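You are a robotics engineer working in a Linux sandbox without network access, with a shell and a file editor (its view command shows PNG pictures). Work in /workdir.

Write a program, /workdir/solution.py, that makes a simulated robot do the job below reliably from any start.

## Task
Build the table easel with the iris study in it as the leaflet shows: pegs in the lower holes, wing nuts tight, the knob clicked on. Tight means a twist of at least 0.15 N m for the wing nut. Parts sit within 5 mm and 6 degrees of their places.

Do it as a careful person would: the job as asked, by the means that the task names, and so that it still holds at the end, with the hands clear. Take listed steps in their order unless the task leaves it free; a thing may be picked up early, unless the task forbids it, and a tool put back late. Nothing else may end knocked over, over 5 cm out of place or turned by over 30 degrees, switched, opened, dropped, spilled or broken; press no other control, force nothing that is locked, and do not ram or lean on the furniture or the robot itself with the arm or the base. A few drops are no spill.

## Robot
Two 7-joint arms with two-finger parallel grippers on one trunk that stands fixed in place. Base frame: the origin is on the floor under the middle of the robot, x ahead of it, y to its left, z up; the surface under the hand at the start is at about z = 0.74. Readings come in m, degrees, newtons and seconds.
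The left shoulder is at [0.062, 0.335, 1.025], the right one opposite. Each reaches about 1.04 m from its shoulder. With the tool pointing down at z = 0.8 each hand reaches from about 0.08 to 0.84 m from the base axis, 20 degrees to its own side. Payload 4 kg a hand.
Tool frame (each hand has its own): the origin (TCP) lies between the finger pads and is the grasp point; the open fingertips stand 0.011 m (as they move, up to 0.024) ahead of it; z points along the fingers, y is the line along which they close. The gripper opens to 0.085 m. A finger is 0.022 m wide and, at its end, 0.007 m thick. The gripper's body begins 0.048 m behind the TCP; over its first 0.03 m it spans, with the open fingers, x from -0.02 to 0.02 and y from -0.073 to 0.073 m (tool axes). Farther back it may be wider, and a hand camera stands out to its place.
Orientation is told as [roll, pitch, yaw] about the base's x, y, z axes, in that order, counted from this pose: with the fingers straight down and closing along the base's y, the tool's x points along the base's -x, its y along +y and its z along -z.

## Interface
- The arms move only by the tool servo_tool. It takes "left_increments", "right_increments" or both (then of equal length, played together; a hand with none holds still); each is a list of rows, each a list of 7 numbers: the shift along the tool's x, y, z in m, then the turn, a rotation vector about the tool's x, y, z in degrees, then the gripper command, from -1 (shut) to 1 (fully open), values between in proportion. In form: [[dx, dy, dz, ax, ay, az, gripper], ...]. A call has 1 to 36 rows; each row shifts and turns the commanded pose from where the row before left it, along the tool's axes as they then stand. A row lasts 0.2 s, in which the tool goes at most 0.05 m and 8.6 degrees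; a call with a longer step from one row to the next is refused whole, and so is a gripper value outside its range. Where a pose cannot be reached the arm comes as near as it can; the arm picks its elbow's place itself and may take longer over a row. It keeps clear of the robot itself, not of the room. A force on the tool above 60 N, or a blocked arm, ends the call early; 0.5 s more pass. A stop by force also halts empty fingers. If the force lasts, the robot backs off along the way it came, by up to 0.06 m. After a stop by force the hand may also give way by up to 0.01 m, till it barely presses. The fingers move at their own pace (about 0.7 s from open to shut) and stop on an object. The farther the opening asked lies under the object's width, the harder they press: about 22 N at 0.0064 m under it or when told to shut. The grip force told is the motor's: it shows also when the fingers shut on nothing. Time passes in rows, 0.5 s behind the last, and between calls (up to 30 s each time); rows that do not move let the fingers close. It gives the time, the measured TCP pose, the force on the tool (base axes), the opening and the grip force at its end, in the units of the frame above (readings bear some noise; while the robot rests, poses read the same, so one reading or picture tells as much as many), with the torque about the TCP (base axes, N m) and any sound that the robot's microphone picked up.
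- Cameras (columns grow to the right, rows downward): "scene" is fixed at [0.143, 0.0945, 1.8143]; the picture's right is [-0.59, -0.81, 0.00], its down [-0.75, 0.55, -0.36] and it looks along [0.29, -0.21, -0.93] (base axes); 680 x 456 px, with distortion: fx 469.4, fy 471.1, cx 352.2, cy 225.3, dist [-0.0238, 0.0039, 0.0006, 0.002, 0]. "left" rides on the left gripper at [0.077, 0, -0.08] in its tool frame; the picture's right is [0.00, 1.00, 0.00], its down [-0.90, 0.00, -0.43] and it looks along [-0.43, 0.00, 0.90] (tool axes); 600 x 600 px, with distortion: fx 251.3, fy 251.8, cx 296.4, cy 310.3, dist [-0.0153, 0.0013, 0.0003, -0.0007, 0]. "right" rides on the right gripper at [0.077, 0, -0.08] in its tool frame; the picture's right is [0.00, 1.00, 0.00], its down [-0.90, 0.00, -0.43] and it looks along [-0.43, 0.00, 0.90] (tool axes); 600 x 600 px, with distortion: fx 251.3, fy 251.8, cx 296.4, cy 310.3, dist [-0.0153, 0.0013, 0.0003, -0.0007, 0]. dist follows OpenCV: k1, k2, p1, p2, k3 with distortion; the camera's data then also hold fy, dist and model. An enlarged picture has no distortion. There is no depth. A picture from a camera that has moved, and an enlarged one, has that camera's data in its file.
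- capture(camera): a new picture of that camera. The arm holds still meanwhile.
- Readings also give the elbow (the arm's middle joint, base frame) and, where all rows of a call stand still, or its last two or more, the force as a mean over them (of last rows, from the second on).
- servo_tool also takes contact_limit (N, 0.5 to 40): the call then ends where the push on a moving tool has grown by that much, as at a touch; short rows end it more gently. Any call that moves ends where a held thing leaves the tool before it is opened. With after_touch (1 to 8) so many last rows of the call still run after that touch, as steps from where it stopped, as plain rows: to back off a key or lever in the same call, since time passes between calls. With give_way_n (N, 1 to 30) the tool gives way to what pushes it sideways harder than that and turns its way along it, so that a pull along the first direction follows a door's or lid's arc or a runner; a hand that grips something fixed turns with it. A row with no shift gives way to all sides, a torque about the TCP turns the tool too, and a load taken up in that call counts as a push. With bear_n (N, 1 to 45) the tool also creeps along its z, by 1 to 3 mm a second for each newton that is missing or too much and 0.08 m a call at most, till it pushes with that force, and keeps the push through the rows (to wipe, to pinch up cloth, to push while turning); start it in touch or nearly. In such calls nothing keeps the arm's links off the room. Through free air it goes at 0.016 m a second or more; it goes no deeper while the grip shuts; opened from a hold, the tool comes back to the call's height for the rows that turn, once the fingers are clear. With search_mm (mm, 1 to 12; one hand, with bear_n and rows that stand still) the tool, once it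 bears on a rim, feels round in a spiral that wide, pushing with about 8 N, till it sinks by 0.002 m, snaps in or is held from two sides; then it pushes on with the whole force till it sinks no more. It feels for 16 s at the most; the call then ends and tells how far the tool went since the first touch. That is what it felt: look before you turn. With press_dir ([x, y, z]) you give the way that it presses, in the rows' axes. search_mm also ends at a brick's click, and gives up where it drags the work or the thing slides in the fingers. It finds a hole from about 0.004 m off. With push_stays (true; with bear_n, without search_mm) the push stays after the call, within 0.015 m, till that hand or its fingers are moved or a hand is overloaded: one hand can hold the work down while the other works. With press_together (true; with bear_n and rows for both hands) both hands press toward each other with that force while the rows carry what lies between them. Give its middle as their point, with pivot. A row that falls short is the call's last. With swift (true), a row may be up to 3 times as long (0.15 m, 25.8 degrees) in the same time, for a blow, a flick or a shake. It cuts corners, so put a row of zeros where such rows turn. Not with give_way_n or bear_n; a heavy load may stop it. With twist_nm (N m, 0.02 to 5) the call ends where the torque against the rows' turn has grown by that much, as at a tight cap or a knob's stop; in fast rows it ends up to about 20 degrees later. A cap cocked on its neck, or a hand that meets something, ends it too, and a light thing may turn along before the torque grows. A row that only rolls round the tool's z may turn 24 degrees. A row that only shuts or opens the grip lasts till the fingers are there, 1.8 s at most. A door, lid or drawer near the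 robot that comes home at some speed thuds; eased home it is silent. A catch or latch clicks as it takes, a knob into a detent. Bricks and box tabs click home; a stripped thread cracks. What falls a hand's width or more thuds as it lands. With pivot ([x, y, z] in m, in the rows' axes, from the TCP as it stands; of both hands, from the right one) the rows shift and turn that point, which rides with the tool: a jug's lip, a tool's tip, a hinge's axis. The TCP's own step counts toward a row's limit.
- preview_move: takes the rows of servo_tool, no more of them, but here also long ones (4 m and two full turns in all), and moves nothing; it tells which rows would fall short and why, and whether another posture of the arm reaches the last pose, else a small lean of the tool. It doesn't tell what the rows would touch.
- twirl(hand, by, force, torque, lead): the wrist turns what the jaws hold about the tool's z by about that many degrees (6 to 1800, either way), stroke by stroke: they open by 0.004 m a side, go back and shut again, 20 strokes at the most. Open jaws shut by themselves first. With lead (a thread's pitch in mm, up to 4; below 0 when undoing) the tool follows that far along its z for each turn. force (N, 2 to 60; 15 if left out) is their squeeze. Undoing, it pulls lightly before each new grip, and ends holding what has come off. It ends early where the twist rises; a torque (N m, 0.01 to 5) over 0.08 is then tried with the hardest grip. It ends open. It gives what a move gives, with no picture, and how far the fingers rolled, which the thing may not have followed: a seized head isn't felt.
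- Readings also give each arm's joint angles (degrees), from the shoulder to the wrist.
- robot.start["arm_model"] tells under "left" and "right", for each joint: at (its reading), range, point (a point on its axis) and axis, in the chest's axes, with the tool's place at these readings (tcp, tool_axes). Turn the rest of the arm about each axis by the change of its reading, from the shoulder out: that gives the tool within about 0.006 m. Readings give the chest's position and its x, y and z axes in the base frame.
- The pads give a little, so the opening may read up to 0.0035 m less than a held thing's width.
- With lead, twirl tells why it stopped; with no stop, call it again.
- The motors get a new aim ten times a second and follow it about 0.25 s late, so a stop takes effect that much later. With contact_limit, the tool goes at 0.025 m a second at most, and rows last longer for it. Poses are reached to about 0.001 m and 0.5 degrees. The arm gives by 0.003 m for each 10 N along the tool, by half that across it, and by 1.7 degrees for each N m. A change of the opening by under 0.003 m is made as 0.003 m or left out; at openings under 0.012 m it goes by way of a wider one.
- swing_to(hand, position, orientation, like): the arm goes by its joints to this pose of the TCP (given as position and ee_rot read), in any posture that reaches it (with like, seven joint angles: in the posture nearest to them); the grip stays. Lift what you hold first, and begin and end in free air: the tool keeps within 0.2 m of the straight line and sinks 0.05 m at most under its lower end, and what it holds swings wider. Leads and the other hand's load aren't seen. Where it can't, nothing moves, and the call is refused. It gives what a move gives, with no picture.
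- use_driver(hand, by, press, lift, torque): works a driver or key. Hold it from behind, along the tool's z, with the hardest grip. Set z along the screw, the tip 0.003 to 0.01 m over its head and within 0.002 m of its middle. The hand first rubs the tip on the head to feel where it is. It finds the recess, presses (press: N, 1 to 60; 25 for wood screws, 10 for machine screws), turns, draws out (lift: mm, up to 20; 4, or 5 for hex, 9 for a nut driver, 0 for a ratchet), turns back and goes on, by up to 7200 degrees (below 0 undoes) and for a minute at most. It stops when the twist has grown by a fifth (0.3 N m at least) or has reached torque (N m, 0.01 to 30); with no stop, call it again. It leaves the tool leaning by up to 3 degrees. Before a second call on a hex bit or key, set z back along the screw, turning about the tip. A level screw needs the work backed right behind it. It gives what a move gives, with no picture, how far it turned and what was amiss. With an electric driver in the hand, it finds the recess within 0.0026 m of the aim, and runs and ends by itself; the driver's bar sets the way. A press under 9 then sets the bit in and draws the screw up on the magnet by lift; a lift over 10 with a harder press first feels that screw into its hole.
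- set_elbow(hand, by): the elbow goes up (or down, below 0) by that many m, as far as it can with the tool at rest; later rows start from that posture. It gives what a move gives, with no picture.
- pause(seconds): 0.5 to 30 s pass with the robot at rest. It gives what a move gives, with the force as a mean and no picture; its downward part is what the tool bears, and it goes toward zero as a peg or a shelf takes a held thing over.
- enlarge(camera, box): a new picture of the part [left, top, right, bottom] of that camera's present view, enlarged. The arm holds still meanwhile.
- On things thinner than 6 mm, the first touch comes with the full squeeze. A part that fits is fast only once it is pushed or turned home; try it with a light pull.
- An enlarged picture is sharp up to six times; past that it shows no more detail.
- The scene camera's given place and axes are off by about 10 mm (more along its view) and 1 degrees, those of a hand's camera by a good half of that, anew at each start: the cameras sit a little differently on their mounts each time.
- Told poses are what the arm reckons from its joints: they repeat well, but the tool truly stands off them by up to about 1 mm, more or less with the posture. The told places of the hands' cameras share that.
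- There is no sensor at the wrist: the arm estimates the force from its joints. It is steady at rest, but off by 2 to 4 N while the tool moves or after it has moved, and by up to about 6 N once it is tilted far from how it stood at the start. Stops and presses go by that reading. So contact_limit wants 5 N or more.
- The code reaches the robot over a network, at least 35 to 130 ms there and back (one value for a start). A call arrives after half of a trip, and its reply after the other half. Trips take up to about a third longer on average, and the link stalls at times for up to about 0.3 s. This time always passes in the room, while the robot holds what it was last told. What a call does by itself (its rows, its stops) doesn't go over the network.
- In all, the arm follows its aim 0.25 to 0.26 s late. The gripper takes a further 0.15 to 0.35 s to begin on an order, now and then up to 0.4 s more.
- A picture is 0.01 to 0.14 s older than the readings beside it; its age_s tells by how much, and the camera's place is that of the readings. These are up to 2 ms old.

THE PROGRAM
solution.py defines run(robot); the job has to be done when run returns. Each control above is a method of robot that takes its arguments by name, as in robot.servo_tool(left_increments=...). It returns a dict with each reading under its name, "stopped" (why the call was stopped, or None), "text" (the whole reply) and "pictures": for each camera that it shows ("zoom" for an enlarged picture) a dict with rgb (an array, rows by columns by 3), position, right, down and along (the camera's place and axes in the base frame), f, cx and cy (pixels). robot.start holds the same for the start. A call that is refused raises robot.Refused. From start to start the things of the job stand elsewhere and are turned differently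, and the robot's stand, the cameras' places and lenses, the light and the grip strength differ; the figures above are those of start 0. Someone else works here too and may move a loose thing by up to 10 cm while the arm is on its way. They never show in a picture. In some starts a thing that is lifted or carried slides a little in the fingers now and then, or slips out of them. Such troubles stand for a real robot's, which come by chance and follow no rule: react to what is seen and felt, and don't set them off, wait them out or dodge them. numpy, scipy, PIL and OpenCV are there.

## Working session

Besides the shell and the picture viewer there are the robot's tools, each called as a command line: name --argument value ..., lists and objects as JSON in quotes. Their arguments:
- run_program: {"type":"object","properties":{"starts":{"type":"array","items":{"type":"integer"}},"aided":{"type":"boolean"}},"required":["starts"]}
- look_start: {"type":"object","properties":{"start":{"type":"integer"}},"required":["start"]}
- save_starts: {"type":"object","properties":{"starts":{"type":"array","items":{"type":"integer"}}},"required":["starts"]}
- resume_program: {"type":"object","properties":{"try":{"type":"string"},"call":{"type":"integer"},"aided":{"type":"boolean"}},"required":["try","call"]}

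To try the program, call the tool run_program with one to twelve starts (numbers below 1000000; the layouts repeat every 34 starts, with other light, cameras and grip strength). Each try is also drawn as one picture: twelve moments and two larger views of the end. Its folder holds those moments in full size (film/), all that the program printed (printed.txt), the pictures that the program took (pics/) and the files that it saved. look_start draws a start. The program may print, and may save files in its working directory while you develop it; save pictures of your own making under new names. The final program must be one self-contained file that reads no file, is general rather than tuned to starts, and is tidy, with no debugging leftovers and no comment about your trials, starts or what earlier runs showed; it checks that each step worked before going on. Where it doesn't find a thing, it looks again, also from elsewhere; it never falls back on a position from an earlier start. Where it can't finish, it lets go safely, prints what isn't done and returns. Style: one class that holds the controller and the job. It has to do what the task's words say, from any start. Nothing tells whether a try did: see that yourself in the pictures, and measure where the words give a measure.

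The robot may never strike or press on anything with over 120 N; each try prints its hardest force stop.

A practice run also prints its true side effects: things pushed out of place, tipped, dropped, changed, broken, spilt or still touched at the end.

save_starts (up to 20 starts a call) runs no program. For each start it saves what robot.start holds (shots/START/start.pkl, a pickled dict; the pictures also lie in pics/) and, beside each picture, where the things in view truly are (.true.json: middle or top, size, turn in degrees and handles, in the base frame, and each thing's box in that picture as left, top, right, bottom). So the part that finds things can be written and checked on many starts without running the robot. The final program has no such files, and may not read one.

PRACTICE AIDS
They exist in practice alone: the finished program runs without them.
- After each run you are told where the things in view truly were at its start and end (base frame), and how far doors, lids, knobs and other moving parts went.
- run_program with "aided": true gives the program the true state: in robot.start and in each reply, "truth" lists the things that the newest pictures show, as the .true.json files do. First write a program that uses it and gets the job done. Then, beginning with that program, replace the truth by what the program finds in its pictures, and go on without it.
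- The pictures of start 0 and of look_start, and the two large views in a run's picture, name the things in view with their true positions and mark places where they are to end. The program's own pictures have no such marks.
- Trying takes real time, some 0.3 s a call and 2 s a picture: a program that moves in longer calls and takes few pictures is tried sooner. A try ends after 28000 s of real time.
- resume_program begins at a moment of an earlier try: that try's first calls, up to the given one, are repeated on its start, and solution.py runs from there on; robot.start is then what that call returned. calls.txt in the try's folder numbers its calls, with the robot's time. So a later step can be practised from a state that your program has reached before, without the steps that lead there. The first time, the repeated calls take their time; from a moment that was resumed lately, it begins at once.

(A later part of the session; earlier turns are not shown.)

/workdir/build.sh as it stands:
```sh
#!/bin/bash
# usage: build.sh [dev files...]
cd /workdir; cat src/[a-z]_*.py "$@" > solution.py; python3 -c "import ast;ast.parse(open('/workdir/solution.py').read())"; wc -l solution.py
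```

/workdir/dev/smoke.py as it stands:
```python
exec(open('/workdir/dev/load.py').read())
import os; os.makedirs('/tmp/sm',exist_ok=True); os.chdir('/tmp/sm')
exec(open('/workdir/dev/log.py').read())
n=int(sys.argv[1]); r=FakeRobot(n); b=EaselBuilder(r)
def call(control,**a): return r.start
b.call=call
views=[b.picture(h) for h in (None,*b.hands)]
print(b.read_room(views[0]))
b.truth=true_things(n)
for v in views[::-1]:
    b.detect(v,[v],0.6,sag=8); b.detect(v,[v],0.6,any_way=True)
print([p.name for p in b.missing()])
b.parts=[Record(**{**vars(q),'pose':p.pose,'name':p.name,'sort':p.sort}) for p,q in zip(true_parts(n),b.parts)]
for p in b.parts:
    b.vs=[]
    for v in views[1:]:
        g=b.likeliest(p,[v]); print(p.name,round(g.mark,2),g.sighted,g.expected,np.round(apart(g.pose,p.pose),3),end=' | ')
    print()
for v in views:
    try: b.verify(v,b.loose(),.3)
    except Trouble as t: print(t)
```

```bash
cd /workdir; sed -n 231,470p src/o_plan.py; sed -n 1,170p src/s_handle.py
```

```text
        poses[:, :3, :3] = Rotation.random(len(poses), random_state=self.random).as_matrix()
        poses[:, :3, 3] = (self.random.uniform((0.36, -0.15, 0.9), (0.62, 0.15, 1.2), (len(poses), 3))
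                           - poses[:, :3, :3] @ part.sort.form.middle)
        ways = [np.array([grasp @ shift(0, 0, -back) for back in (0, LIFT / 2, LIFT)]) for grasp in grasps]
        joints = [postures(hand.arm, poses @ way[0]) for hand, way in zip(hands, ways)]
        strains = np.array([strain(hand.arm, each) + np.abs(np.nan_to_num(each) - hand.rest.joints).max(2) / 150
                            for hand, each in zip(hands, joints)])
        costs = strains.min(2).sum(0) + 5 * (poses[:, 2, 3] - self.height)
        for i in np.argsort(costs)[:12]:
            paths = [track(hand.arm, each[i, cost[i].argmin()], poses[i] @ way) if np.isfinite(costs[i]) else None
                     for hand, each, cost, way in zip(hands, joints, strains, ways)]
            if all(path is not None for path in paths):
                first, second = ([self.arm_boxes(hand, each) for each in path] for hand, path in zip(hands, paths))
                boxes = np.concatenate([*first, *second, hull_at(part.sort, poses[i])])[None]
                if (min(clearance(boxes, fixed)[0], lowest(boxes)[0] - self.height) > 0.03
                        and clearance(np.array(first)[:, 9:], second[0]).min() > 0.015
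                        and clearance(np.array(second)[:, 9:], first[0]).min() > 0.015):
                    return Record(pose=poses[i], joints=(paths[0][0], paths[1][-1]), cost=costs[i])
        return None

    def passing(self, part, step, picks, fixed):
        """The best move by which the other hand takes a part from the one that picks it, and lays it right way up."""
        sort, grasps, hands = part.sort, grasps_of(part.sort), (picks.hand, self.other(picks.hand))
        gives = self.varied(sort, picks.index, picks.cost[:, 0], count=60)
        takes = self.varied(sort, np.nonzero(grasps.cost < WEAK)[0], 0, sort.rests[0], count=120)
        rows = [np.nonzero(picks.index == give)[0][0] for give in gives]
        givers, takers = (np.array([placed(hand_boxes(grasps.width[i], 2 * FINGER_ROOM), grasps.tool[i])[0] for i in index])
                          for index in (gives, takes))
        gaps = np.array([clearance(givers, boxes, 0.025) for boxes in takers])
        costs = np.where(gaps > 0.008, grasps.cost[gives] + picks.cost[rows, 0] + (0.025 - gaps) / 0.008, np.inf)
        totals = costs.min(1) + grasps.cost[takes] + 2 * (sort.rests[0] @ grasps.tool[takes])[:, 2, 2]
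        found = {}
        for i in np.argsort(totals)[:min(np.isfinite(totals).sum(), 16)]:
            k = costs[i].argmin()
            meeting = self.meeting(part, hands, grasps.tool[[gives[k], takes[i]]], fixed)
            if meeting:
                found[takes[i]] = Record(part=part, hand=picks.hand, tool=grasps.tool[gives[k]], width=grasps.width[gives[k]],
                                         pick=picks.joints[rows[k], 0], goal=meeting.pose, place=meeting.joints[0],
                                         taker=meeting.joints[1], cost=costs[i, k] + meeting.cost)
        taken = Record(hand=hands[1], index=np.array(list(found)), cost=np.array([[each.cost] for each in found.values()]),
                       joints=np.array([[each.taker] for each in found.values()]))
        move = self.staging(part, step, [taken], fixed, fixed) if found else None
        if move:
            move.giving = next(each for each in found.values() if np.array_equal(each.taker, move.pick))
        return move

    def pick_cost(self, sort, pose, fixed):
        """What it would cost to take a part that lies so among these obstacles."""
        grasps, least = grasps_of(sort), np.inf
        for picks in (self.all_options(hand, sort, pose, np.arange(len(grasps.cost)), fixed) for hand in self.hands):
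            cost = grasps.cost[picks.index, None] + picks.cost
            best = np.unravel_index(np.argsort(cost, None)[:200], cost.shape)
            links = link_boxes(picks.hand.arm, np.nan_to_num(picks.joints[best]))[:, 1:]
            least = min(least, cost[best][clearance(links, fixed) > 0.04].min(initial=np.inf))
        return least

    def is_hemmed_in(self, part):
        """Whether a loose part lies where the easel is to stand, or so that it would be hard to take later."""
        key = np.round(np.array([part.pose, self.site]) / 0.01).tobytes()
        if part.hemmed[0] != key:
            gap = clearance(hull_at(part.sort, part.pose)[None], placed(EASEL_ROOM, self.site)[0])[0]
            now, later = (self.pick_cost(part.sort, part.pose, self.standing(n)) for n in (0, self.last_use(part)))
            part.hemmed = key, gap < 0.006 or later > max(now + 0.8, 3.5) or np.isinf(later)
        return part.hemmed[1]

    def making_room(self, part, attempt, depth=1):
        """The move that clears away a loose part without which the attempt would find a move for this one."""
        others = [each for each in self.loose() if each is not part and each.name != 'study' and each.layings < 4]
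        others.sort(key=lambda each: np.linalg.norm(self.centre(each) - self.centre(part)))
        homes = [each.pose for each in others]
        for absent in [[each] for each in others] + [others]:
            for each in absent:
                each.pose = None
            move = attempt()
            for each, home in zip(others, homes):
                each.pose = home
            if move:
                hands = placed(hand_boxes(move.width, FINGER_ROOM), np.array([part.pose, move.goal]) @ move.tool)
                part.room = np.concatenate([*hands, grown(hull_at(part.sort, move.goal), 0.02)])
                for each in absent:
                    if len(absent) == 1 or clearance(hull_at(each.sort, each.pose)[None], part.room)[0] < 0.005:
                        move = self.clearing(each) or depth and self.making_room(each, lambda: self.clearing(each), 0)
                        if move:
                            return move
        return None

    def shoving(self, part):
        """The move that pushes a part along the table with the shut fingertips, toward where it is easier to take."""
        fixed, standing, shut, best = self.obstacles(part), self.standing(self.done), hand_boxes(0.0), None
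        tools = np.array([turn('z', yaw) @ turn('y', lean) @ turn('z', roll) @ frame(FINGERS_DOWN) for yaw, lean, roll
                          in itertools.product(range(0, 360, 15), (0, 15, 25, 35, 45, 60), range(0, 360, 45))])
        tools[:, :2, 3] = self.centre(part)[:2] - tools[:, :2, 2] * fingertip(0.0)
        tools[:, 2, 3] = self.height + 0.002 - lowest(placed(shut, tools))
        tools = tools[lowest(placed(shut[:4], tools)) < self.height + 0.004]
        for yaw in range(0, 360, 20):
            along, starts, ahead = turn('z', yaw)[:3, 0], tools.copy(), {}
            for length in (0.025, 0.04, 0.06, 0.09, 0.12):
                slide = np.array([moved(part.pose, along * (length + more)) for more in (-0.01, 0, 0.012)])
                if (clearance(placed(part.sort.form.hull, slide), fixed).min() < 0.006
                        or self.within(apply(slide[-1], corners(part.sort.form.bounds))).min() < 0.04):
                    break
                room = clearance(placed(part.sort.form.hull, slide[1]), standing, 0.15)[0]
                costs = [self.pick_cost(part.sort, slide[1], boxes) for boxes in (fixed, standing)]
                ahead[length] = min(costs[0], costs[1] + 4, 25) - 30 * room
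            near = np.arange(len(starts))
            for _ in range(60 if ahead else 0):
                near = near[clearance(placed(shut, starts[near]), hull_at(part.sort, part.pose), 0.006) < 0.005]
                starts[near, :3, 3] -= 0.003 * along
            starts = starts[clearance(placed(shut, starts), fixed, 0.004) > 0.003]
            for length in ahead if len(starts) else ():
                then = min(cost + 60 * (far - length) + 10 * far for far, cost in ahead.items() if far >= length)
                offsets = [LIFT * UP, 0.03 * UP, *np.outer(np.linspace(0, length, 6), along)]
                ways = np.array([shift(*offset) @ starts for offset in offsets])
                ways = ways[:, np.min([clearance(placed(shut, poses), fixed, 0.004) for poses in ways], 0) > 0.003]
                for hand in self.hands if ways.size else ():
                    first, *others = (postures(hand.arm, ways[k]) for k in (0, 2, -1))
                    cost = np.max([strain(hand.arm, q) + 99 * ~(np.abs(q - first).max(2) < 60) for q in (first, *others)], 0)
                    cost += (then + 3 * np.maximum(-ways[0, :, :3, 2] @ along, 0) + ways[0, :, 2, 2])[:, None]
                    i, k = np.unravel_index(cost.argmin(), cost.shape)
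                    if cost[i, k] < (best.cost if best else 50):
                        best = Record(part=part, hand=hand, way=ways[[0, 2, -1], i], pick=first[i, k], tool=None,
                                      goal=moved(part.pose, length * along), cost=cost[i, k])
        return best

    def plan(self):
        """The next move: one that makes room where room is needed, else one that brings the step's part on."""
        step = LEAFLET[self.done]
        hemmed = sorted(filter(self.is_hemmed_in, self.loose()), key=lambda part: part.name != step.name)
        own = [part for part in hemmed[:1] if part.name == step.name]
        move = first_of(self.clearing(part) for part in hemmed[len(own):] if part.layings < 3)
        stuck = [part for part in hemmed if part.sort.small and part.shoves < 4
                 and np.isinf(self.pick_cost(part.sort, part.pose, self.standing(self.done)))]
        move = move or first_of(map(self.shoving, stuck))
        if move:
            return move
        twins = [part for part in self.loose() if part.name == step.name]
        moves = [move for move in (self.next_move(part, step) for part in twins) if move]
        if moves:
            return min(moves, key=lambda move: move.cost + 2 * (move.step is None) - 9 * any(move.part is p for p in own))
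        move = (first_of(self.making_room(part, lambda: self.next_move(part, step)) for part in twins)
                or first_of(self.shoving(part) for part in twins + hemmed if part.shoves < 5 and part.name != 'study'))
        if move is None:
            for part in twins:
                self.disbelieve(part)
            raise Trouble(f'there is no way to bring the {step.name} to its seat')
        return move

    # ------------------------------------------------------------ choosing the site

    def from_above(self, point, headings, fixed, opening, rolls=(-180, 180)):
        """The best hand, pose and posture for having the fingertips straight down on a point; None if there is none."""
        poses = np.array([shift(*point) @ turn('z', yaw) @ frame(FINGERS_DOWN) @ shift(0, 0, -fingertip(0.01))
                          for yaw in headings])
        blocked = clearance(placed(hand_boxes(opening)[2:], poses), fixed) < 0.002
        best = Record(cost=np.inf)
        for hand in self.hands:
            joints = postures(hand.arm, shift(0, 0, 0.025) @ poses)
            cost = strain(hand.arm, joints) + np.abs(np.nan_to_num(joints) - self.joints(hand)).max(2) / 200
            roll = joints[..., 6] * hand.arm.signs[6]
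            cost[blocked[:, None] | (roll < rolls[0]) | (roll > rolls[1])] = np.inf
            i, k = np.unravel_index(cost.argmin(), cost.shape)
            if cost[i, k] < best.cost:
                best = Record(cost=cost[i, k], hand=hand, pose=poses[i], joints=joints[i, k])
        return best if np.isfinite(best.cost) else None

    def rehearse(self, budget):
        """What building at the site would cost, as far as the budget goes, and the boxes that the hands would need."""
        total, zones = 0.0, [placed(EASEL_ROOM, self.site)[0]]
        for number in (15, 10, 11, STUDY, 8, 5, 6, 12, 7, 14, 9, 3, 4, 1, 2):
            step, fixed = LEAFLET[number], self.standing(number)
            grasps, part = grasps_of(KINDS[step.name]), self.parts[number]
            if number == STUDY and part.pose is not None:
                move = self.direct_move(part, step, self.picks(part, fixed), fixed)
                total += 0.3 * move.cost if move else 30
                continue
            good = np.nonzero(grasps.cost < 1.6)[0]
            seatings = [self.seatings(hand, step, fixed, good[::1 + len(good) // 1300 * 2]) for hand in self.hands]
            costs = np.concatenate([grasps.cost[each.index] + each.cost[:, 0] for each in seatings])
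            total += 0.3 * np.sort(costs)[:6].mean() if len(costs) else 30
            if len(costs):
                index, pose = (np.concatenate([getattr(each, field) for each in seatings])[costs.argmin()]
                               for field in ('index', 'pose'))
                zones.append(placed(grasps.boxes[index], pose @ grasps.tool[index])[0])
            if step.name == 'peg':
                total += 4 * (self.peg_pusher(number, PEG_DIPS[2], self.standing(0)) is None)
            if step.name in ('nut', 'knob'):
                point = apply(self.site, (step.seat[0, 3], 0, KNOB_TOP if step.name == 'knob' else PADDLE_HEIGHT))
                stand = self.from_above(point, range(0, 360, 45), fixed, CLEAR_OF_WINGS)
                total += 0.5 * stand.cost if stand else 30
            if total > budget:
                break
        zones = np.concatenate(zones)
        return total, zones[lowest(zones[:, None]) < self.height + 0.06]

    def sites(self):
        """Yields the places where the easel might stand, each with the cost of getting the sole there and making room."""
        sole = self.parts[0]
        others = [hull_at(part.sort, part.pose) for part in self.loose() if part is not sole]

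        def in_the_way(poses):
            return sum(clearance(placed(EASEL_ROOM, poses), boxes, 0.01) < 0.006 for boxes in others)

        for pose in sole.pose @ sole.sort.alike if sole.pose[2, 2] > 0.9 else ():
            room = clearance(placed(EASEL_ROOM, pose), self.standing(0))[0]
            if room > 0.012:
                yield pose, 0.8 * in_the_way(pose)[0] + 2 * (room < 0.025)
        poses = np.array([shift(x, y, self.height) @ turn('z', yaw) for x in np.arange(0.36, 0.64, 0.025)
                          for y in np.arange(-0.45, 0.25, 0.025) for yaw in range(-180, 1, 15)])
        poses = poses[[self.within(apply(pose, corners(block(214, (-88, 78), 0)))).min() > 0.03 for pose in poses]]
        room = clearance(placed(EASEL_ROOM, poses), self.standing(0), 0.12)
        effort = 2.5 + 0.8 * in_the_way(poses)
        promise = effort + np.linalg.norm(poses[:, :2, 3] - HANDY, axis=1) / 0.12 - room / 0.05 - poses[:, 0, 1]
        promise[room < 0.03] = np.inf
        for _ in range(8):
            if np.isfinite(promise.min()):
                best = promise.argmin()
                yield poses[best], effort[best]
                promise[np.abs((poses - poses[best]) / (0.6, 0.6, 0.6, 0.06)).max((1, 2)) < 1] = np.inf

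    def choose_site(self):
        """Settles where the easel will stand: where the sole lies, unless another place is worth the work."""
        best = Record(cost=np.inf)
        for self.site, effort in self.sites():
            cost, zones = self.rehearse(best.cost - effort)
            if cost + effort < best.cost:
                best = Record(cost=cost + effort, site=self.site, zones=zones)
        self.site, self.reserved, sole = best.site, best.zones, self.parts[0]
        if min(np.abs(self.site - pose).max() for pose in sole.pose @ sole.sort.alike) < 1e-6:
            sole.pose, self.done = self.site, 1

    # ------------------------------------------------------------ taking parts and laying them down

    def pick(self, move):
        """Takes a part from the table and lifts it."""
        hand, part, opening = move.hand, move.part, min(move.width + FINGER_ROOM, WIDE_OPEN)
        self.park(self.other(hand))
        hand.opening = min(hand.opening, opening)
        planned = part.pose @ move.tool
        self.travel(hand, moved(planned, LIFT * UP), move.pick)
        if not self.look_over(hand, part):
            raise Trouble(f'the {part.name} lies otherwise than it seemed')
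        self.glance()
        part.shunned.append((hand, move.tool))
        tool = part.pose @ move.tool
        way = [moved(tool, height * UP) for height in (0.05, 0.03, 0.015, 0.0)]
        gap = clearance(placed(hand_boxes(move.width, FINGER_ROOM), way), self.obstacles(part)).min()
        if gap < -0.0007 or track(hand.arm, self.joints(hand), way) is None:
            raise Trouble(f'the {part.name} has to be taken in another way')
        hand.opening, hand.escape = opening, [way[1], hand.aim]
        self.run_through(hand, [hand.aim, *straight(hand.aim, way[0], 0.02), *straight(way[0], way[1], 0.007)])
        graze = GRAZE * (part.name == 'nut' and move.width > 0.02)
        if self.push(hand, moved(tool, -graze * UP)) > 0.003 + graze:
            raise Trouble(f'the fingers met something on their way to the {part.name}')
        if not self.grip(move, Record(pose=part.pose, grasp=move.tool, joints=move.pick)):
            self.lose(part)
            raise Trouble(f'the {part.name} did not come between the fingers')
        self.run_through(hand, [moved(hand.aim, height * UP) for height in (0.004, 0.01, 0.025, 0.045, LIFT)])
        hand.escape = []

    def grip(self, move, origin):
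        """Shuts the fingers on a part, which may be laid back at its origin; tells whether it has come between them."""
        hand, opening = move.hand, move.hand.opening
        self.set_jaws(hand, 0.0)
        if not -0.0035 < self.reading(hand, 'opening') - move.width < 0.002:
            self.set_jaws(hand, opening)
            return False
        slip = inverse(self.tool(hand)) @ move.part.pose @ move.tool
        hand.hold = nudge((slip[0, 3], 0, slip[2, 3], 0, rotation_vector(slip[:3, :3])[1], 0)) @ inverse(move.tool)
        hand.load, hand.width, hand.origin = move.part, move.width, origin
        return True

    def hand_over(self, move):
        """Lets one hand pick a part up and hold it out, and the other take it."""
        giver, hand, part = move.giving.hand, move.hand, move.part
        self.pick(move.giving)
        self.travel(giver, move.giving.goal @ move.giving.tool, move.giving.place)
        if not self.check_hold(giver):
            raise Trouble(f'the {part.name} sits askew in the fingers')
        self.set_jaws(hand, move.width + 2 * FINGER_ROOM)
        self.travel(hand, part.pose @ move.tool @ shift(0, 0, -LIFT), move.pick)
        view = self.picture(hand, apply(part.pose, corners(part.sort.form.bounds)), 20)
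        self.refit([view], [part], shift(*self.centre(part)), (1.5, 1.5, 1.5, 0.7, 0.7, 0.7), [], 0.004)
        tool, hand.escape = part.pose @ move.tool, [hand.aim]
        gap = clearance(placed(hand_boxes(hand.opening), tool), placed(hand_boxes(giver.width), giver.aim)[0])[0]
        if (gap < 0.002 or self.push(hand, tool) > 0.003
                or not self.grip(move, Record(pose=move.goal, grasp=move.tool, joints=move.place))):
            raise Trouble(f'the {part.name} cannot be handed over')
        hand.escape = []
        self.let_go(giver, -LIFT * giver.aim[:3, 2])

    def fit_hold(self, hand, views):
        """Finds how a part sits in the fingers, where it may have slid or tipped; the first view is that hand's own."""
        part, view = hand.load, views[0]
        part.pose = held = view.tool @ hand.hold
        pace = min(np.ptp(part.sort.form.bounds, axis=1).max() / 8, 0.008)
        tip = 13 if part.name == 'nut' else 7 if part.sort.small else 4
        starts = [shift(*way * pace) for way in np.array([(1, 0, 0), (-1, 0, 0), (0, 0, 1), (0, 0, -1)])]
        starts += [turn('y', side * tip * times) for times in (1, 2, 0.25, 0.5)[:2 * len(views)] for side in (-1, 1)]
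        pads = view.tool @ shift(0, 0, fingertip(hand.width) - 0.008)
        roll = 8 if part.name == 'nut' and hand.width > 0.02 else 0.4
        for _ in range(3):
            pivot = frame(pads[:3, :3], self.centre(part)) if part.sort.small else pads
            result = self.refit(views, [part], pivot, (3, 0.4, 3, roll, 4, roll), starts, 0.6 * pace)
            if result.count <= 8 or result.share > (0.55 if part.sort.small else 0.72):
                break
            starts = [shift(x * pace, 0, z * pace) @ turn('y', angle * 2 * tip) for x, z, angle in self.random.normal(size=(20, 3))]
        if result.count > 8 and result.share < 0.45:
            part.pose = held
            return False
        part.pose = unrolled(part.pose, held) if part.name == 'nut' else part.pose
        hand.hold = inverse(view.tool) @ part.pose
        return True

    def check_hold(self, hand, around=np.zeros((0, 3))):
        """Measures anew how a part sits in the fingers; returns the view if it can be made out."""
        points = apply(self.tool(hand) @ hand.hold, corners(hand.load.sort.form.bounds))
        view = self.picture(hand, np.vstack([points, around]), 20)
        return view if self.fit_hold(hand, [view]) else None

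    def let_go(self, hand, way_out):
        part, hand.load = hand.load, None
        part.pose, hand.escape = self.tool(hand) @ hand.hold, [moved(hand.aim, way_out)]
        self.set_jaws(hand, hand.width + FINGER_ROOM)
        self.run_through(hand, [moved(hand.aim, way_out * share) for share in (0.06, 0.15, 0.3, 0.5, 0.75, 1)])
        hand.escape = []

    def lay(self, hand, goal, grasp, joints, lean=np.eye(4)):
        """Sets the held part down on the table, where it rights itself from its lean."""
        part = hand.load
        self.bring(hand, moved(goal @ grasp, LIFT * UP), joints)
        tool = goal @ inverse(hand.hold) if self.check_hold(hand) else goal @ grasp
        if apart(tool, goal @ grasp)[1] > 15 or track(hand.arm, self.joints(hand), straight(hand.aim, tool)) is None:
            tool = goal @ grasp
        spare = min(lowest(placed(hand_boxes(hand.width), tool))[0] - FLOOR_ROOM,
                    lowest(placed(part.sort.form.hull, tool @ hand.hold))[0] + 0.001) - self.height
        tool, hand.escape = moved(tool, -min(spare, 0.001) * UP), [hand.aim]
        above = moved(tool, 0.05 * UP)
        self.run_through(hand, straight(hand.aim, above) + straight(above, moved(tool, 0.02 * UP), 0.015))
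        self.push(hand, tool)
        self.let_go(hand, LIFT * UP)
        drift = self.centre(part) - apply(goal, part.sort.form.middle)
        part.pose, part.layings = moved(goal @ inverse(lean), drift * (1, 1, 0)), part.layings + 1
        self.look_over(hand, part)

    def shove(self, move):
        """Pushes a part along the table; afterwards it has to be found anew."""
        hand, part, (above, start, end) = move.hand, move.part, move.way
        self.bring(hand, above, move.pick)
        planned = self.centre(part)
        self.look_over(hand, part)
        self.set_jaws(hand, 0.0)
        start, hand.escape = moved(start, self.centre(part) - planned), [above]
        part.shoves += 1
        if self.push(hand, start) > 0.003:
            raise Trouble(f'the fingers met something on their way to the {part.name}')
        hand.escape = [start, above]
        self.push(hand, end)
        self.run_through(hand, straight(hand.aim, start, 0.02) + straight(start, above, 0.02))
        part.pose, hand.escape = move.goal, []
        self.set_jaws(hand, WIDE_OPEN)
        self.lose(part)

    # ------------------------------------------------------------ seating a part

    def level(self):
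        """Draws the measured easel toward its true form, standing flat on the table."""
        flat = shift(*self.site[:2, 3], self.height) @ turn('z', heading(self.site[:3, 0]))
        for part, step in zip(self.built(), LEAFLET):
            local = inverse(self.site) @ part.pose
            part.pose = flat @ (local if part.name == 'nut' else between(step.seat, local, 0.5))
        self.site, self.cover = flat, None

    def target(self, step):
        """The easel's frame as the parts that take a step's part tell it."""
        frames = [self.parts[number].pose @ inverse(LEAFLET[number].seat) for number, _ in step.mates]
        if len(frames) == 1:
            return frames[0]
        points = [apply(each, point) for each, (_, point) in zip(frames, step.mates)]
        middle = np.mean([point for _, point in step.mates], 0)
        return shift(*np.mean(points, 0)) @ turn('z', heading(points[1] - points[0])) @ shift(*-middle)

    def before_seat(self, move, offset):
        """The tool's pose with the held part at an offset from its seat."""
        return self.target(move.step) @ shift(*offset) @ move.step.seat @ move.turn @ inverse(move.hand.hold)

    def entries(self, step):
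        """Points round the places where a step's part enters the easel."""
        return np.concatenate([apply(self.site, point + corners(block(60, 60, 60))) for _, point in step.mates])

    def easel_groups(self):
        return [(self.built(), self.site, PLAY['sole'])] + [
            ([part], part.pose @ shift(0, 0, 0.02 * (part.name in ('upright', 'mast'))), PLAY[part.name])
            for part in self.built()[1:]]

    def side_views(self, move):
        """A view of a part's way into its seat from the other hand, if that keeps watch."""
        points = apply(self.site, move.step.mates[0][1] + corners(block(170, 60, 260)))
        return [self.picture(move.watch, points, 0)] if move.watch else []
```

```bash
cd /workdir; cat dev/log.py dev/load.py dev/aid.py dev/show.sh; cat dev/picmap.py | head -30; ls runs/047_start31 | head -40
```

```text
import traceback,sys
np.set_printoptions(suppress=True,linewidth=220)
_fit=fit
LAST=[None]; T0=time.time()
def fit(arrange,spread,reaches,others,start=None):
    r=_fit(arrange,spread,reaches,others,start); r.sights=[(v,cam,f,T,others(k,v)) for k,v,cam,f,T in arrange(r.numbers)]; LAST[0]=r; return r
_Base=EaselBuilder
WALL=4500
STOP_AT=99
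class Quit(BaseException): pass
class EaselBuilder(_Base):
    calls=0; truth=(); resumed=False; quit=False
    def __init__(s,robot):
        if 'arm_model' in robot.start and len(robot.start.get('pictures',{}))==3 and robot.start['time']<.1: super().__init__(robot)
        else:
            load_state(s,open('/workdir/dev/resume.txt').read().strip()); s.robot=robot; s.resumed=True
            if 'left_position' in robot.start: s.reply=robot.start
    def survey(s):
        if s.resumed: s.resumed=False; return
        try: s.tb(super().survey)
        finally:
            s.log('survey done; missing',[p.name for p in s.missing()],'mounts',*[np.r_[h.mount[:3,3]*1e3,np.degrees(rotation_vector(h.mount[:3,:3]))] for h in s.hands])
    def log(s,*a):
        print(f"[{s.reply['time']:.0f} #{s.calls}]",*[np.round(x,2) if isinstance(x,(np.ndarray,float)) else x for x in a])
    def call(s,control,**a):
        if time.time()-T0>WALL and not s.quit:
            s.quit=True; s.log('WALL LIMIT'); raise Quit()
        s.calls+=1; r=super().call(control,**a)
        if 'truth' in r: s.truth=r['truth']; s.watch()
        extra=[l for l in r['text'].split('\n') if not l.startswith(('left_','right_','chest','time','left joints','right joints'))]
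        if control not in('enlarge','capture') and (r['stopped'] or 'heard' in r['text'] or 'short' in r['text']):
            h=s.hands['right_increments' in a or a.get('hand')=='right']
            s.log('    call',control,[f.name for f in traceback.extract_stack()[-6:-1] if f.name not in('call','follow','go')][-3:],'F',s.reading(h,'force'),str(r['stopped'])[:70],re.findall('heard:[^\n]*',r['text']),[l[:200] for l in extra if 'short' in l])
        return r
    def watch(s):
        if s.site is None or s.done<6: return
        s.pegs=getattr(s,'pegs',{})
        for k in s.truth:
            if k['name'] in('ledge peg','picture ledge'):
                c=apply(inverse(s.site),k['centre'])*1e3; key=k['name'],k['name']=='ledge peg' and c[0]>0
                v=np.r_[c,(k['yaw']-heading(s.site[:3,0])+90)%180-90,k['tilt']]
                if 55<c[2]<90 and abs(c[1])<30 and (key not in s.pegs or abs(v[2]-s.pegs[key][2])>.9 or abs(v[3:]-s.pegs[key][3:]).max()>2.5):
                    s.pegs[key]=v; s.log('    TRUE',k['name'],v.round(1))
    def draw(s,r,tag):
        views={id(v):v for v,*_ in r.sights}
        for i,v in enumerate(views.values()):
            old=v.pose; v.pose=next(c for vv,c,*_ in r.sights if vv is v)
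            cv2.imwrite(f'f{s.calls:04d}_{tag}{i or ""}.jpg',draw_fit(v,[(f,T,o) for vv,_,f,T,o in r.sights if vv is v],label=f'{tag} t={s.reply["time"]:.0f} n={r.count} {r.share:.2f}'),[cv2.IMWRITE_JPEG_QUALITY,88]); v.pose=old
    def terr(s,p):
        c=s.centre(p); T=[(np.array(k['centre'])-c) for k in s.truth if TRUE_NAMES.get(k['name'])==p.name]
        return min(T,key=np.linalg.norm)*1e3 if T else ''
    def advance(s):
        dump_state(s,f'state{s.calls}.pkl'); t=time.process_time()
        if s.done>=STOP_AT: raise Quit()
        try: super().advance()
        except Trouble: raise
        except Exception: s.bug()
    def choose_site(s):
        t=time.process_time(); super().choose_site(); s.log('site',s.site[:2,3],heading(s.site[:3,0]),'done',s.done,'cpu',time.process_time()-t)
    def plan(s):
        t=time.process_time(); m=super().plan()
        if m.tool is None: s.log('PLAN shove',m.part.name,m.hand.name,float(m.cost),tdesc(m.way[1]),tdesc(m.way[2])); return m
        s.log('PLAN',s.done,m.part.name,m.hand.name,'seat' if m.step else 'stage',float(m.cost),'w',round(m.width*1e3),tdesc(m.part.pose@m.tool),'|',tdesc(m.goal@m.tool),'cpu',time.process_time()-t); return m
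    def rated(s,name,pose,views,sag=0.,without=None):
        g=super().rated(name,pose,views,sag,without); who=sys._getframe(1).f_code.co_name
        if sys._getframe(3).f_code.co_name=='look_over' or sys._getframe(2).f_code.co_name=='look_over' and who!='verify':
            g.fit=LAST[0]; g.was=pose; s.gs.append(g)
        elif who=='verify':
            s.vs.append(f"{name} {g.mark:.2f}" if g.sighted else f"({name} {g.share:.2f})")
        return g
    def likeliest(s,p,views,sag=0.):
        s.gs=[]; g=super().likeliest(p,views,sag)
        if s.gs: s.log('  look',p.name,'mark',g.mark,g.sighted,'share',float(g.share),'scores',[round(x.score) for x in s.gs],'up',g.pose[2,:3],'moved',(g.pose-g.was)[:2,3]*1e3,apart(g.pose,g.was)[1],'true',s.terr(g)); s.draw(g.fit,'look_'+p.name)
        return g
    def verify(s,view,parts,least):
        s.vs=[]; super().verify(view,parts,least)
        if parts: s.log('  verify',view.camera,', '.join(s.vs))
    def detect(s,view,views,least,any_way=False,sag=0.):
        before=s.missing(); t=time.process_time(); super().detect(view,views,least,any_way,sag)
        new=[p for p in before if p.pose is not None]
        if before and (new or any_way): s.log('  detect',view.camera,least,[(p.name,np.round(s.centre(p),3).tolist()) for p in new],'cpu',time.process_time()-t)
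    def lose(s,p):
        if sys._getframe(1).f_code.co_name!='survey': s.log('  LOSE',p.name,sys._getframe(1).f_code.co_name)
        super().lose(p)
    def calibrate(s,views,rough):
        r=super().calibrate(views,rough); s.log('calibrate',LAST[0].count,float(LAST[0].share),float(r)); return r
    def check_hold(s,h,*a):
        old=h.hold; v=super().check_hold(h,*a); d=old@inverse(h.hold); d=h.hold@inverse(old)
        s.log('  hold',bool(v),s.rr.count,float(s.rr.share),'slid',(apply(h.hold,h.load.sort.form.middle)-apply(old,h.load.sort.form.middle))*1e3,np.degrees(rotation_vector(d[:3,:3])),'true',s.terr(h.load)); s.draw(s.rr,'hold_'+h.load.name); return v
    def refit(s,views,parts,*a):
        s.rr=super().refit(views,parts,*a)
        if sys._getframe(1).f_code.co_name not in('fit_hold','see_from_above'): s.log('  easel',s.rr.count,float(s.rr.share),s.rr.numbers*1e3); s.draw(s.rr,'easel')
        return s.rr
    def measure(s,m,*a):
        r=super().measure(m,*a); off=inverse(s.target(m.step)@m.step.seat@m.turn)@m.part.pose; R=(m.step.seat@m.turn)[:3,:3]
        s.log('  meas',sys._getframe(1).f_code.co_name,'off',R@off[:3,3]*1e3,R@np.degrees(rotation_vector(off[:3,:3])),'part',np.array(r.seen[id(m.part)]),'mates',*[np.array(r.seen[id(s.parts[n])]) for n,_ in m.step.mates],'F',s.reading(m.hand,'force')); s.draw(r,'meas_'+m.part.name); return r
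    def peek(s,m):
        s.log('  insight',np.linalg.eigvalsh(s.insight(m,m.hand.aim)).ravel()); super().peek(m)
    def post_watch(s,m):
        w=super().post_watch(m); s.log('  WATCH',w and tdesc(w.aim)); return w
    def lined_up(s,m,mouth,height):
        if height<0: s.log('  sink',apply(inverse(s.site),mouth)*1e3,'end',apply(inverse(s.site),m.part.pose[:3,3])*1e3)
        return super().lined_up(m,mouth,height)
    def fit_hold(s,h,view):
        who=sys._getframe(1).f_code.co_name; old=h.hold; ok=super().fit_hold(h,view)
        if who=='measure' and (len(view)==1 or apart(old,h.hold)[1]>.4):
            d=h.hold@inverse(old); s.log('  REHOLD',ok,s.rr.count,float(s.rr.share),(apply(h.hold,h.load.sort.form.middle)-apply(old,h.load.sort.form.middle))*1e3,np.degrees(rotation_vector(d[:3,:3]))); len(view)>1 or s.draw(s.rr,'rehold_'+h.load.name)
        return ok
    def slanted(s,m,end,offset,heights):
        if heights is not LEDGE_SLANTS[end]: s.log('  slant',end,s.across(m.step)[0]@offset*1e3,heights,'holes now',*[s.site[:3,:3].T@o*1e3-(0,0,113) for o in s.off_entries(m)],'tops',*[apply(inverse(s.site)@s.parts[n].pose,(0,0,.178))[:2]*1e3 for n in(3,4)])
        return super().slanted(m,end,offset,heights)
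    def push(s,h,pose):
        left=super().push(h,pose)
        if left>.0015: s.log('  push',sys._getframe(1).f_code.co_name,'left',left*1e3,'F',s.reading(h,'force'))
        return left
    def is_seated(s,views):
        ok=super().is_seated(views); p=s.built()[-1]; st=LEAFLET[s.done-1]; d=inverse(s.site@st.seat)@p.pose
        s.log('  seated',ok,p.name,np.array(LAST[0].seen[id(p)]),st.seat[:3,:3]@d[:3,3]*1e3,np.degrees(rotation_vector(d[:3,:3])),'true',s.terr(p)); s.draw(LAST[0],'seated_'+p.name); return ok
    def see_from_above(s,h,p):
        try: z=super().see_from_above(h,p); s.log('  above',p.name,np.array(s.rr.seen[id(p)]),z*1e3,s.rr.numbers[:4]*1e3,'true',s.terr(p)); return z
        finally: s.draw(s.rr,'above_'+p.name)
    def twist(s,h,rows,**o):
        st=super().twist(h,rows,**o)
        s.log('    twist',round(st[0]),'q7',float(s.joints(h)[6]),'sq',float(s.reading(h,'gripper_force')),'open',float(s.reading(h,'opening'))*1e3,'T',s.reading(h,'wrist_torque')); return st
    def follow(s,h,poses,**o):
        st=super().follow(h,poses,**o); d,a=apart(s.tool(h),poses[-1])
        if not st and (d>.003 or a>2): s.log('    OFF',[f.name for f in traceback.extract_stack()[-5:-1]],d*1e3,a,'F',s.reading(h,'force'),s.joints(h),s.reply['text'].split('\n')[0][:200])
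        return st
    def swing(s,h,pose,joints,splits=3):
        a=s.joints(h); n=s.calls
        try: super().swing(h,pose,joints,splits)
        finally:
            if s.calls==n+1: s.log('    swing',splits,h.name,np.round(a),'->',np.round(joints),'off',np.round(s.joints(h)-joints),'load' if h.load else '')
    def tb(s,f,*a):
        try: return f(*a)
        except Trouble: raise
        except Exception: s.bug()
    def review(s): s.log('REVIEW'); s.tb(super().review)
    def back_off(s): s.tb(super().back_off)
    def finish(s):
        dump_state(s,f'state{s.calls}.pkl'); super().finish(); s.log('END cpu',time.process_time(),'wall',time.time()-T0,'MB',__import__('resource').getrusage(0).ru_maxrss//1024)
    def build(s):
        try: super().build()
        except Quit: pass
    def peg_pusher(s,peg,dip,ar):
        t=time.process_time(); st=super().peg_pusher(peg,dip,ar)
        if s.done<6: return st
        s.log('PUSHER',dip,None if st is None else (st.hand.name,st.opening,round(float(st.cost),1),tdesc(s.site@st.way[2])),'cpu',time.process_time()-t); s.pegs={}; return st
    def push_home(s,peg):
        a=s.site
        try: super().push_home(peg)
        finally: s.log('  pushed; easel moved',apply(inverse(a)@s.site,LEAFLET[s.number(peg)].seat[:3,3])*1e3-LEAFLET[s.number(peg)].seat[:3,3]*1e3,apart(a,s.site)[1]); s.pegs={}; s.watch()
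    def drive(s,m,offset):
        sides,out=s.across(m.step); s.log('  drive',m.part.name,'offset',sides@offset*1e3,'is',sides@s.off_seat(m)*1e3,'aim-tool',sides@(m.hand.aim-s.tool(m.hand))[:3,3]*1e3,'true',s.truth_off(m))
        c=super().drive(m,offset)
        if c is not None: s.log('  caught',sides@c*1e3,float(out@c*1e3))
        return c
    def truth_off(s,m):
        """true lateral offset of the held part from its mate, if both are listed"""
        def near(p):
            T=[np.array(k['centre']) for k in s.truth if TRUE_NAMES.get(k['name'])==p.name]
            return (min(T,key=lambda c:np.linalg.norm(c-s.centre(p)))-s.centre(p)) if T else None
        a,b=near(m.part),near(s.parts[m.step.mates[0][0]])
        return '' if a is None or b is None else s.across(m.step)[0]@(a-b)*1e3
    bugs=0
    def bug(s):
        traceback.print_exc(file=sys.stdout); s.bugs+=1
        if s.bugs>=2 and not s.quit: s.quit=True; raise Quit()
        raise
import sys,pickle,time,glob,json
sys.path.insert(0,'/workdir/dev')
_src=''.join(open(f).read() for f in sorted(glob.glob('/workdir/src/[a-z]_*.py')))
open('/tmp/all.py','w').write(_src)
exec(compile(_src,'/tmp/all.py','exec'))
exec(open('/workdir/dev/aid.py').read())
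np.set_printoptions(precision=4,suppress=True,linewidth=160)

# ---- dev aids
import json,pickle,time,os
TRUE_NAMES={'weighted easel sole':'sole','easel foot':'foot','easel upright':'upright','ledge peg':'peg','picture ledge':'ledge','top rail':'rail','easel mast':'mast','iris study':'study','picture clamp':'clamp','brush trough':'trough','wing nut':'nut','mast knob':'knob'}
def true_things(s):
    t={}
    for c in ('scene','left','right'):
        for k in json.load(open(f'/workdir/shots/{s}/pics/000_{c}.true.json'))['things']:
            t[(k['name'],tuple(k['centre']))]=k
    return list(t.values())
def true_pose(k):
    n=TRUE_NAMES[k['name']]; R=turn('z',k['yaw'])
    if k['tilt']>45: R=R@(turn('y',-90) if n=='mast' else turn('x',-90 if n=='upright' else 90))
    T=R.copy(); T[:3,3]=np.array(k['centre'])-R[:3,:3]@KINDS[n].form.middle
    T[2,3]+=.74+.006*(n=='study')-apply(T,corners(KINDS[n].form.bounds))[:,2].min()
    return n,T
def true_parts(s):
    return [Record(name=n,sort=KINDS[n],pose=T,step=None) for n,T in map(true_pose,true_things(s))]
class FakeRobot:
    class Refused(Exception): pass
    def __init__(s,n): s.start=pickle.load(open(f'/workdir/shots/{n}/start.pkl','rb'))
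def tdesc(T):
    return f"({T[0,3]:.3f},{T[1,3]:.3f},{T[2,3]:.3f}) tilt {np.degrees(np.arccos(np.clip(-T[2,2],-1,1))):.0f} dir {heading(T[:3,2]):.0f} camup {T[2,0]:.1f}"
def draw_fit(view,items,result=None,label=''):
    im=view.image[:,:,::-1].copy()
    for form,T,oth in items:
        s=edge_samples(view,form,T,oth,gap=5)
        if not len(s.uv): continue
        off,st=edge_matches(view,s,2); ok=((np.abs(off)<1.5)&(st>0)).any(1)
        for u,k in zip(s.uv,ok): cv2.circle(im,tuple(np.round(u*16).astype(int)),14,(0,255,0) if k else (255,0,255),-1,cv2.LINE_AA,4)
    cv2.putText(im,label,(4,im.shape[0]-6),0,.5,(0,255,255),1)
    return im
class _P(pickle.Pickler):
    def persistent_id(s,o):
        if type(o) is Record:
            for k,v in KINDS.items():
                if o is v: return ('kind',k)
                if o is v.form: return ('form',k)
            for i,v in enumerate(LEAFLET):
                if o is v: return ('step',i)
        if o is s.owner: return ('self',0)
class _U(pickle.Unpickler):
    def persistent_load(s,p): return {'kind':lambda k:KINDS[k],'form':lambda k:KINDS[k].form,'step':lambda i:LEAFLET[i],'self':lambda _:s.owner}[p[0]](p[1])
def dump_state(owner,f,extra=None):
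    d={k:v for k,v in vars(owner).items() if k not in('robot','reply')}; d['reply']={k:v for k,v in owner.reply.items() if k not in('pictures','truth')}
    for v in [d.get('scene')]+[h.lens for h in d['hands']]:
        if hasattr(v,'slopes'): del v.slopes
    with open(f,'wb') as o: p=_P(o); p.owner=owner; p.dump((d,extra))
def load_state(owner,f):
    with open(f,'rb') as o: u=_U(o); u.owner=owner; d,extra=u.load()
    vars(owner).update(d); return extra
#!/bin/bash
# show.sh run t0 t1 [width]
awk -v a=$2 -v b=$3 '{ if (match($0,/^\[[0-9]+/)) t=substr($0,2,RLENGTH-1)+0; if (t>=a && t<=b) print }' /workdir/runs/$1/printed.txt | sed -E 's/stopped in row ([0-9]+) \([a-z]+ hand\): the force.*/STOP row \1/; s/  +/ /g; s/\[ /[/g; s/ time: .*//; s/call servo_tool //' | grep -v "verify" | cut -c1-${4:-170}
import sys,glob,re
run=sys.argv[1]; lo,hi=int(sys.argv[2]),int(sys.argv[3])
calls=[l.split() for l in open(f'/workdir/runs/{run}/calls.txt') if l[0].isdigit()]
shots=[c for c in calls if c[3] in('enlarge','capture')]
pics=sorted((f for f in glob.glob(f'/workdir/runs/{run}/pics/*.png') if not f.split('/')[-1].startswith('000_')),key=lambda f:int(re.search(r'pics/(\d+)',f)[1]))
print(len(shots),len(pics),file=sys.stderr)
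for c,p in zip(shots,pics):
    if lo<=int(c[0])<=hi: print(p,end=' '); print(c,p[-14:],file=sys.stderr)
calls.txt
drop111.pkl
drop136.pkl
drop182.pkl
drop228.pkl
drop272.pkl
drop29.pkl
drop346.pkl
drop393.pkl
drop41.pkl
drop52.pkl
drop66.pkl
drop84.pkl
drop96.pkl
f0021_look_foot.jpg
f0033_look_upright.jpg
f0044_look_knob.jpg
f0056_look_ledge.jpg
f0069_look_peg.jpg
f0088_look_mast.jpg
f0100_look_ledge.jpg
f0114_look_clamp.jpg
f0122_look_nut.jpg
f0128_look_peg.jpg
f0140_look_foot.jpg
f0186_look_nut.jpg
f0231_look_mast.jpg
f0276_look_mast.jpg
f0284_hold_mast.jpg
f0287_easel.jpg
f0294_hold_mast.jpg
f0300_look_mast.jpg
f0302_look_rail.jpg
f0350_look_upright.jpg
film
film.png
pics
printed.txt
solution.py
state394.pkl
```

```bash
cd /workdir; export OMP_NUM_THREADS=1; ./build.sh dev/aid.py dev/log.py; cp -r src /tmp/src048; timeout 500 python3 dev/smoke.py 3 2>&1 | tail -5; timeout 300 python3 dev/oracle.py 8,11 | uniq | tail -8
```

```text
3235 solution.py
[0 #0]   LOSE peg verify
[0 #0]   LOSE peg verify
[0 #0]   LOSE rail verify
[0 #0]   LOSE study verify
the sole is not where it was
The easel is built.
== 8 site [0.56 0.08] -150 t=1103 calls=515 swings=33 short=0 cpu=32 foot>:l0.9 upright>:l3.4 clamp>:r1.3 sole>:l4.1 sole:l0.6 foot:l0.9 foot:r3.6* upright:l1.7 upright>:r3.9 upright:l3.2 peg:l4.2 peg:r4.6 trough:l0.6* rail>:r3.4 ledge>:r8.4 ledge:r4.1* rail:r1.2* nut>:r3.7 nut:l0.7* P6 P8 nut>:r4.4 nut>:r2.5 nut:l0.7* P6 P8 mast:l2.0 W0.93/0.29/0.6s study:l2.3* clamp:l1.6* knob:l1.4 P8 P8
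The easel is built.
== 11 site [ 0.56 -0.  ] -120 t=1092 calls=509 swings=40 short=0 cpu=29 foot>:l1.3 nut>:r1.8 knob>:r2.5 nut~:l6.7 sole:l0.7 foot:r1.4 foot:l2.4 upright>:r2.7 upright:l2.7 upright>:l2.7 upright:r1.5 peg:l3.6 peg:l3.8 trough:l0.6* ledge>:r5.2 ledge:l4.7* rail:r1.5* nut:l1.0* P6 P8 nut>:r7.2 nut>:r1.7 nut:r0.6* P6 P8 mast:l4.0 W0.88/0.22/0.6s study:l1.4** clamp:l1.1* knob:r1.4 P6 P8
```

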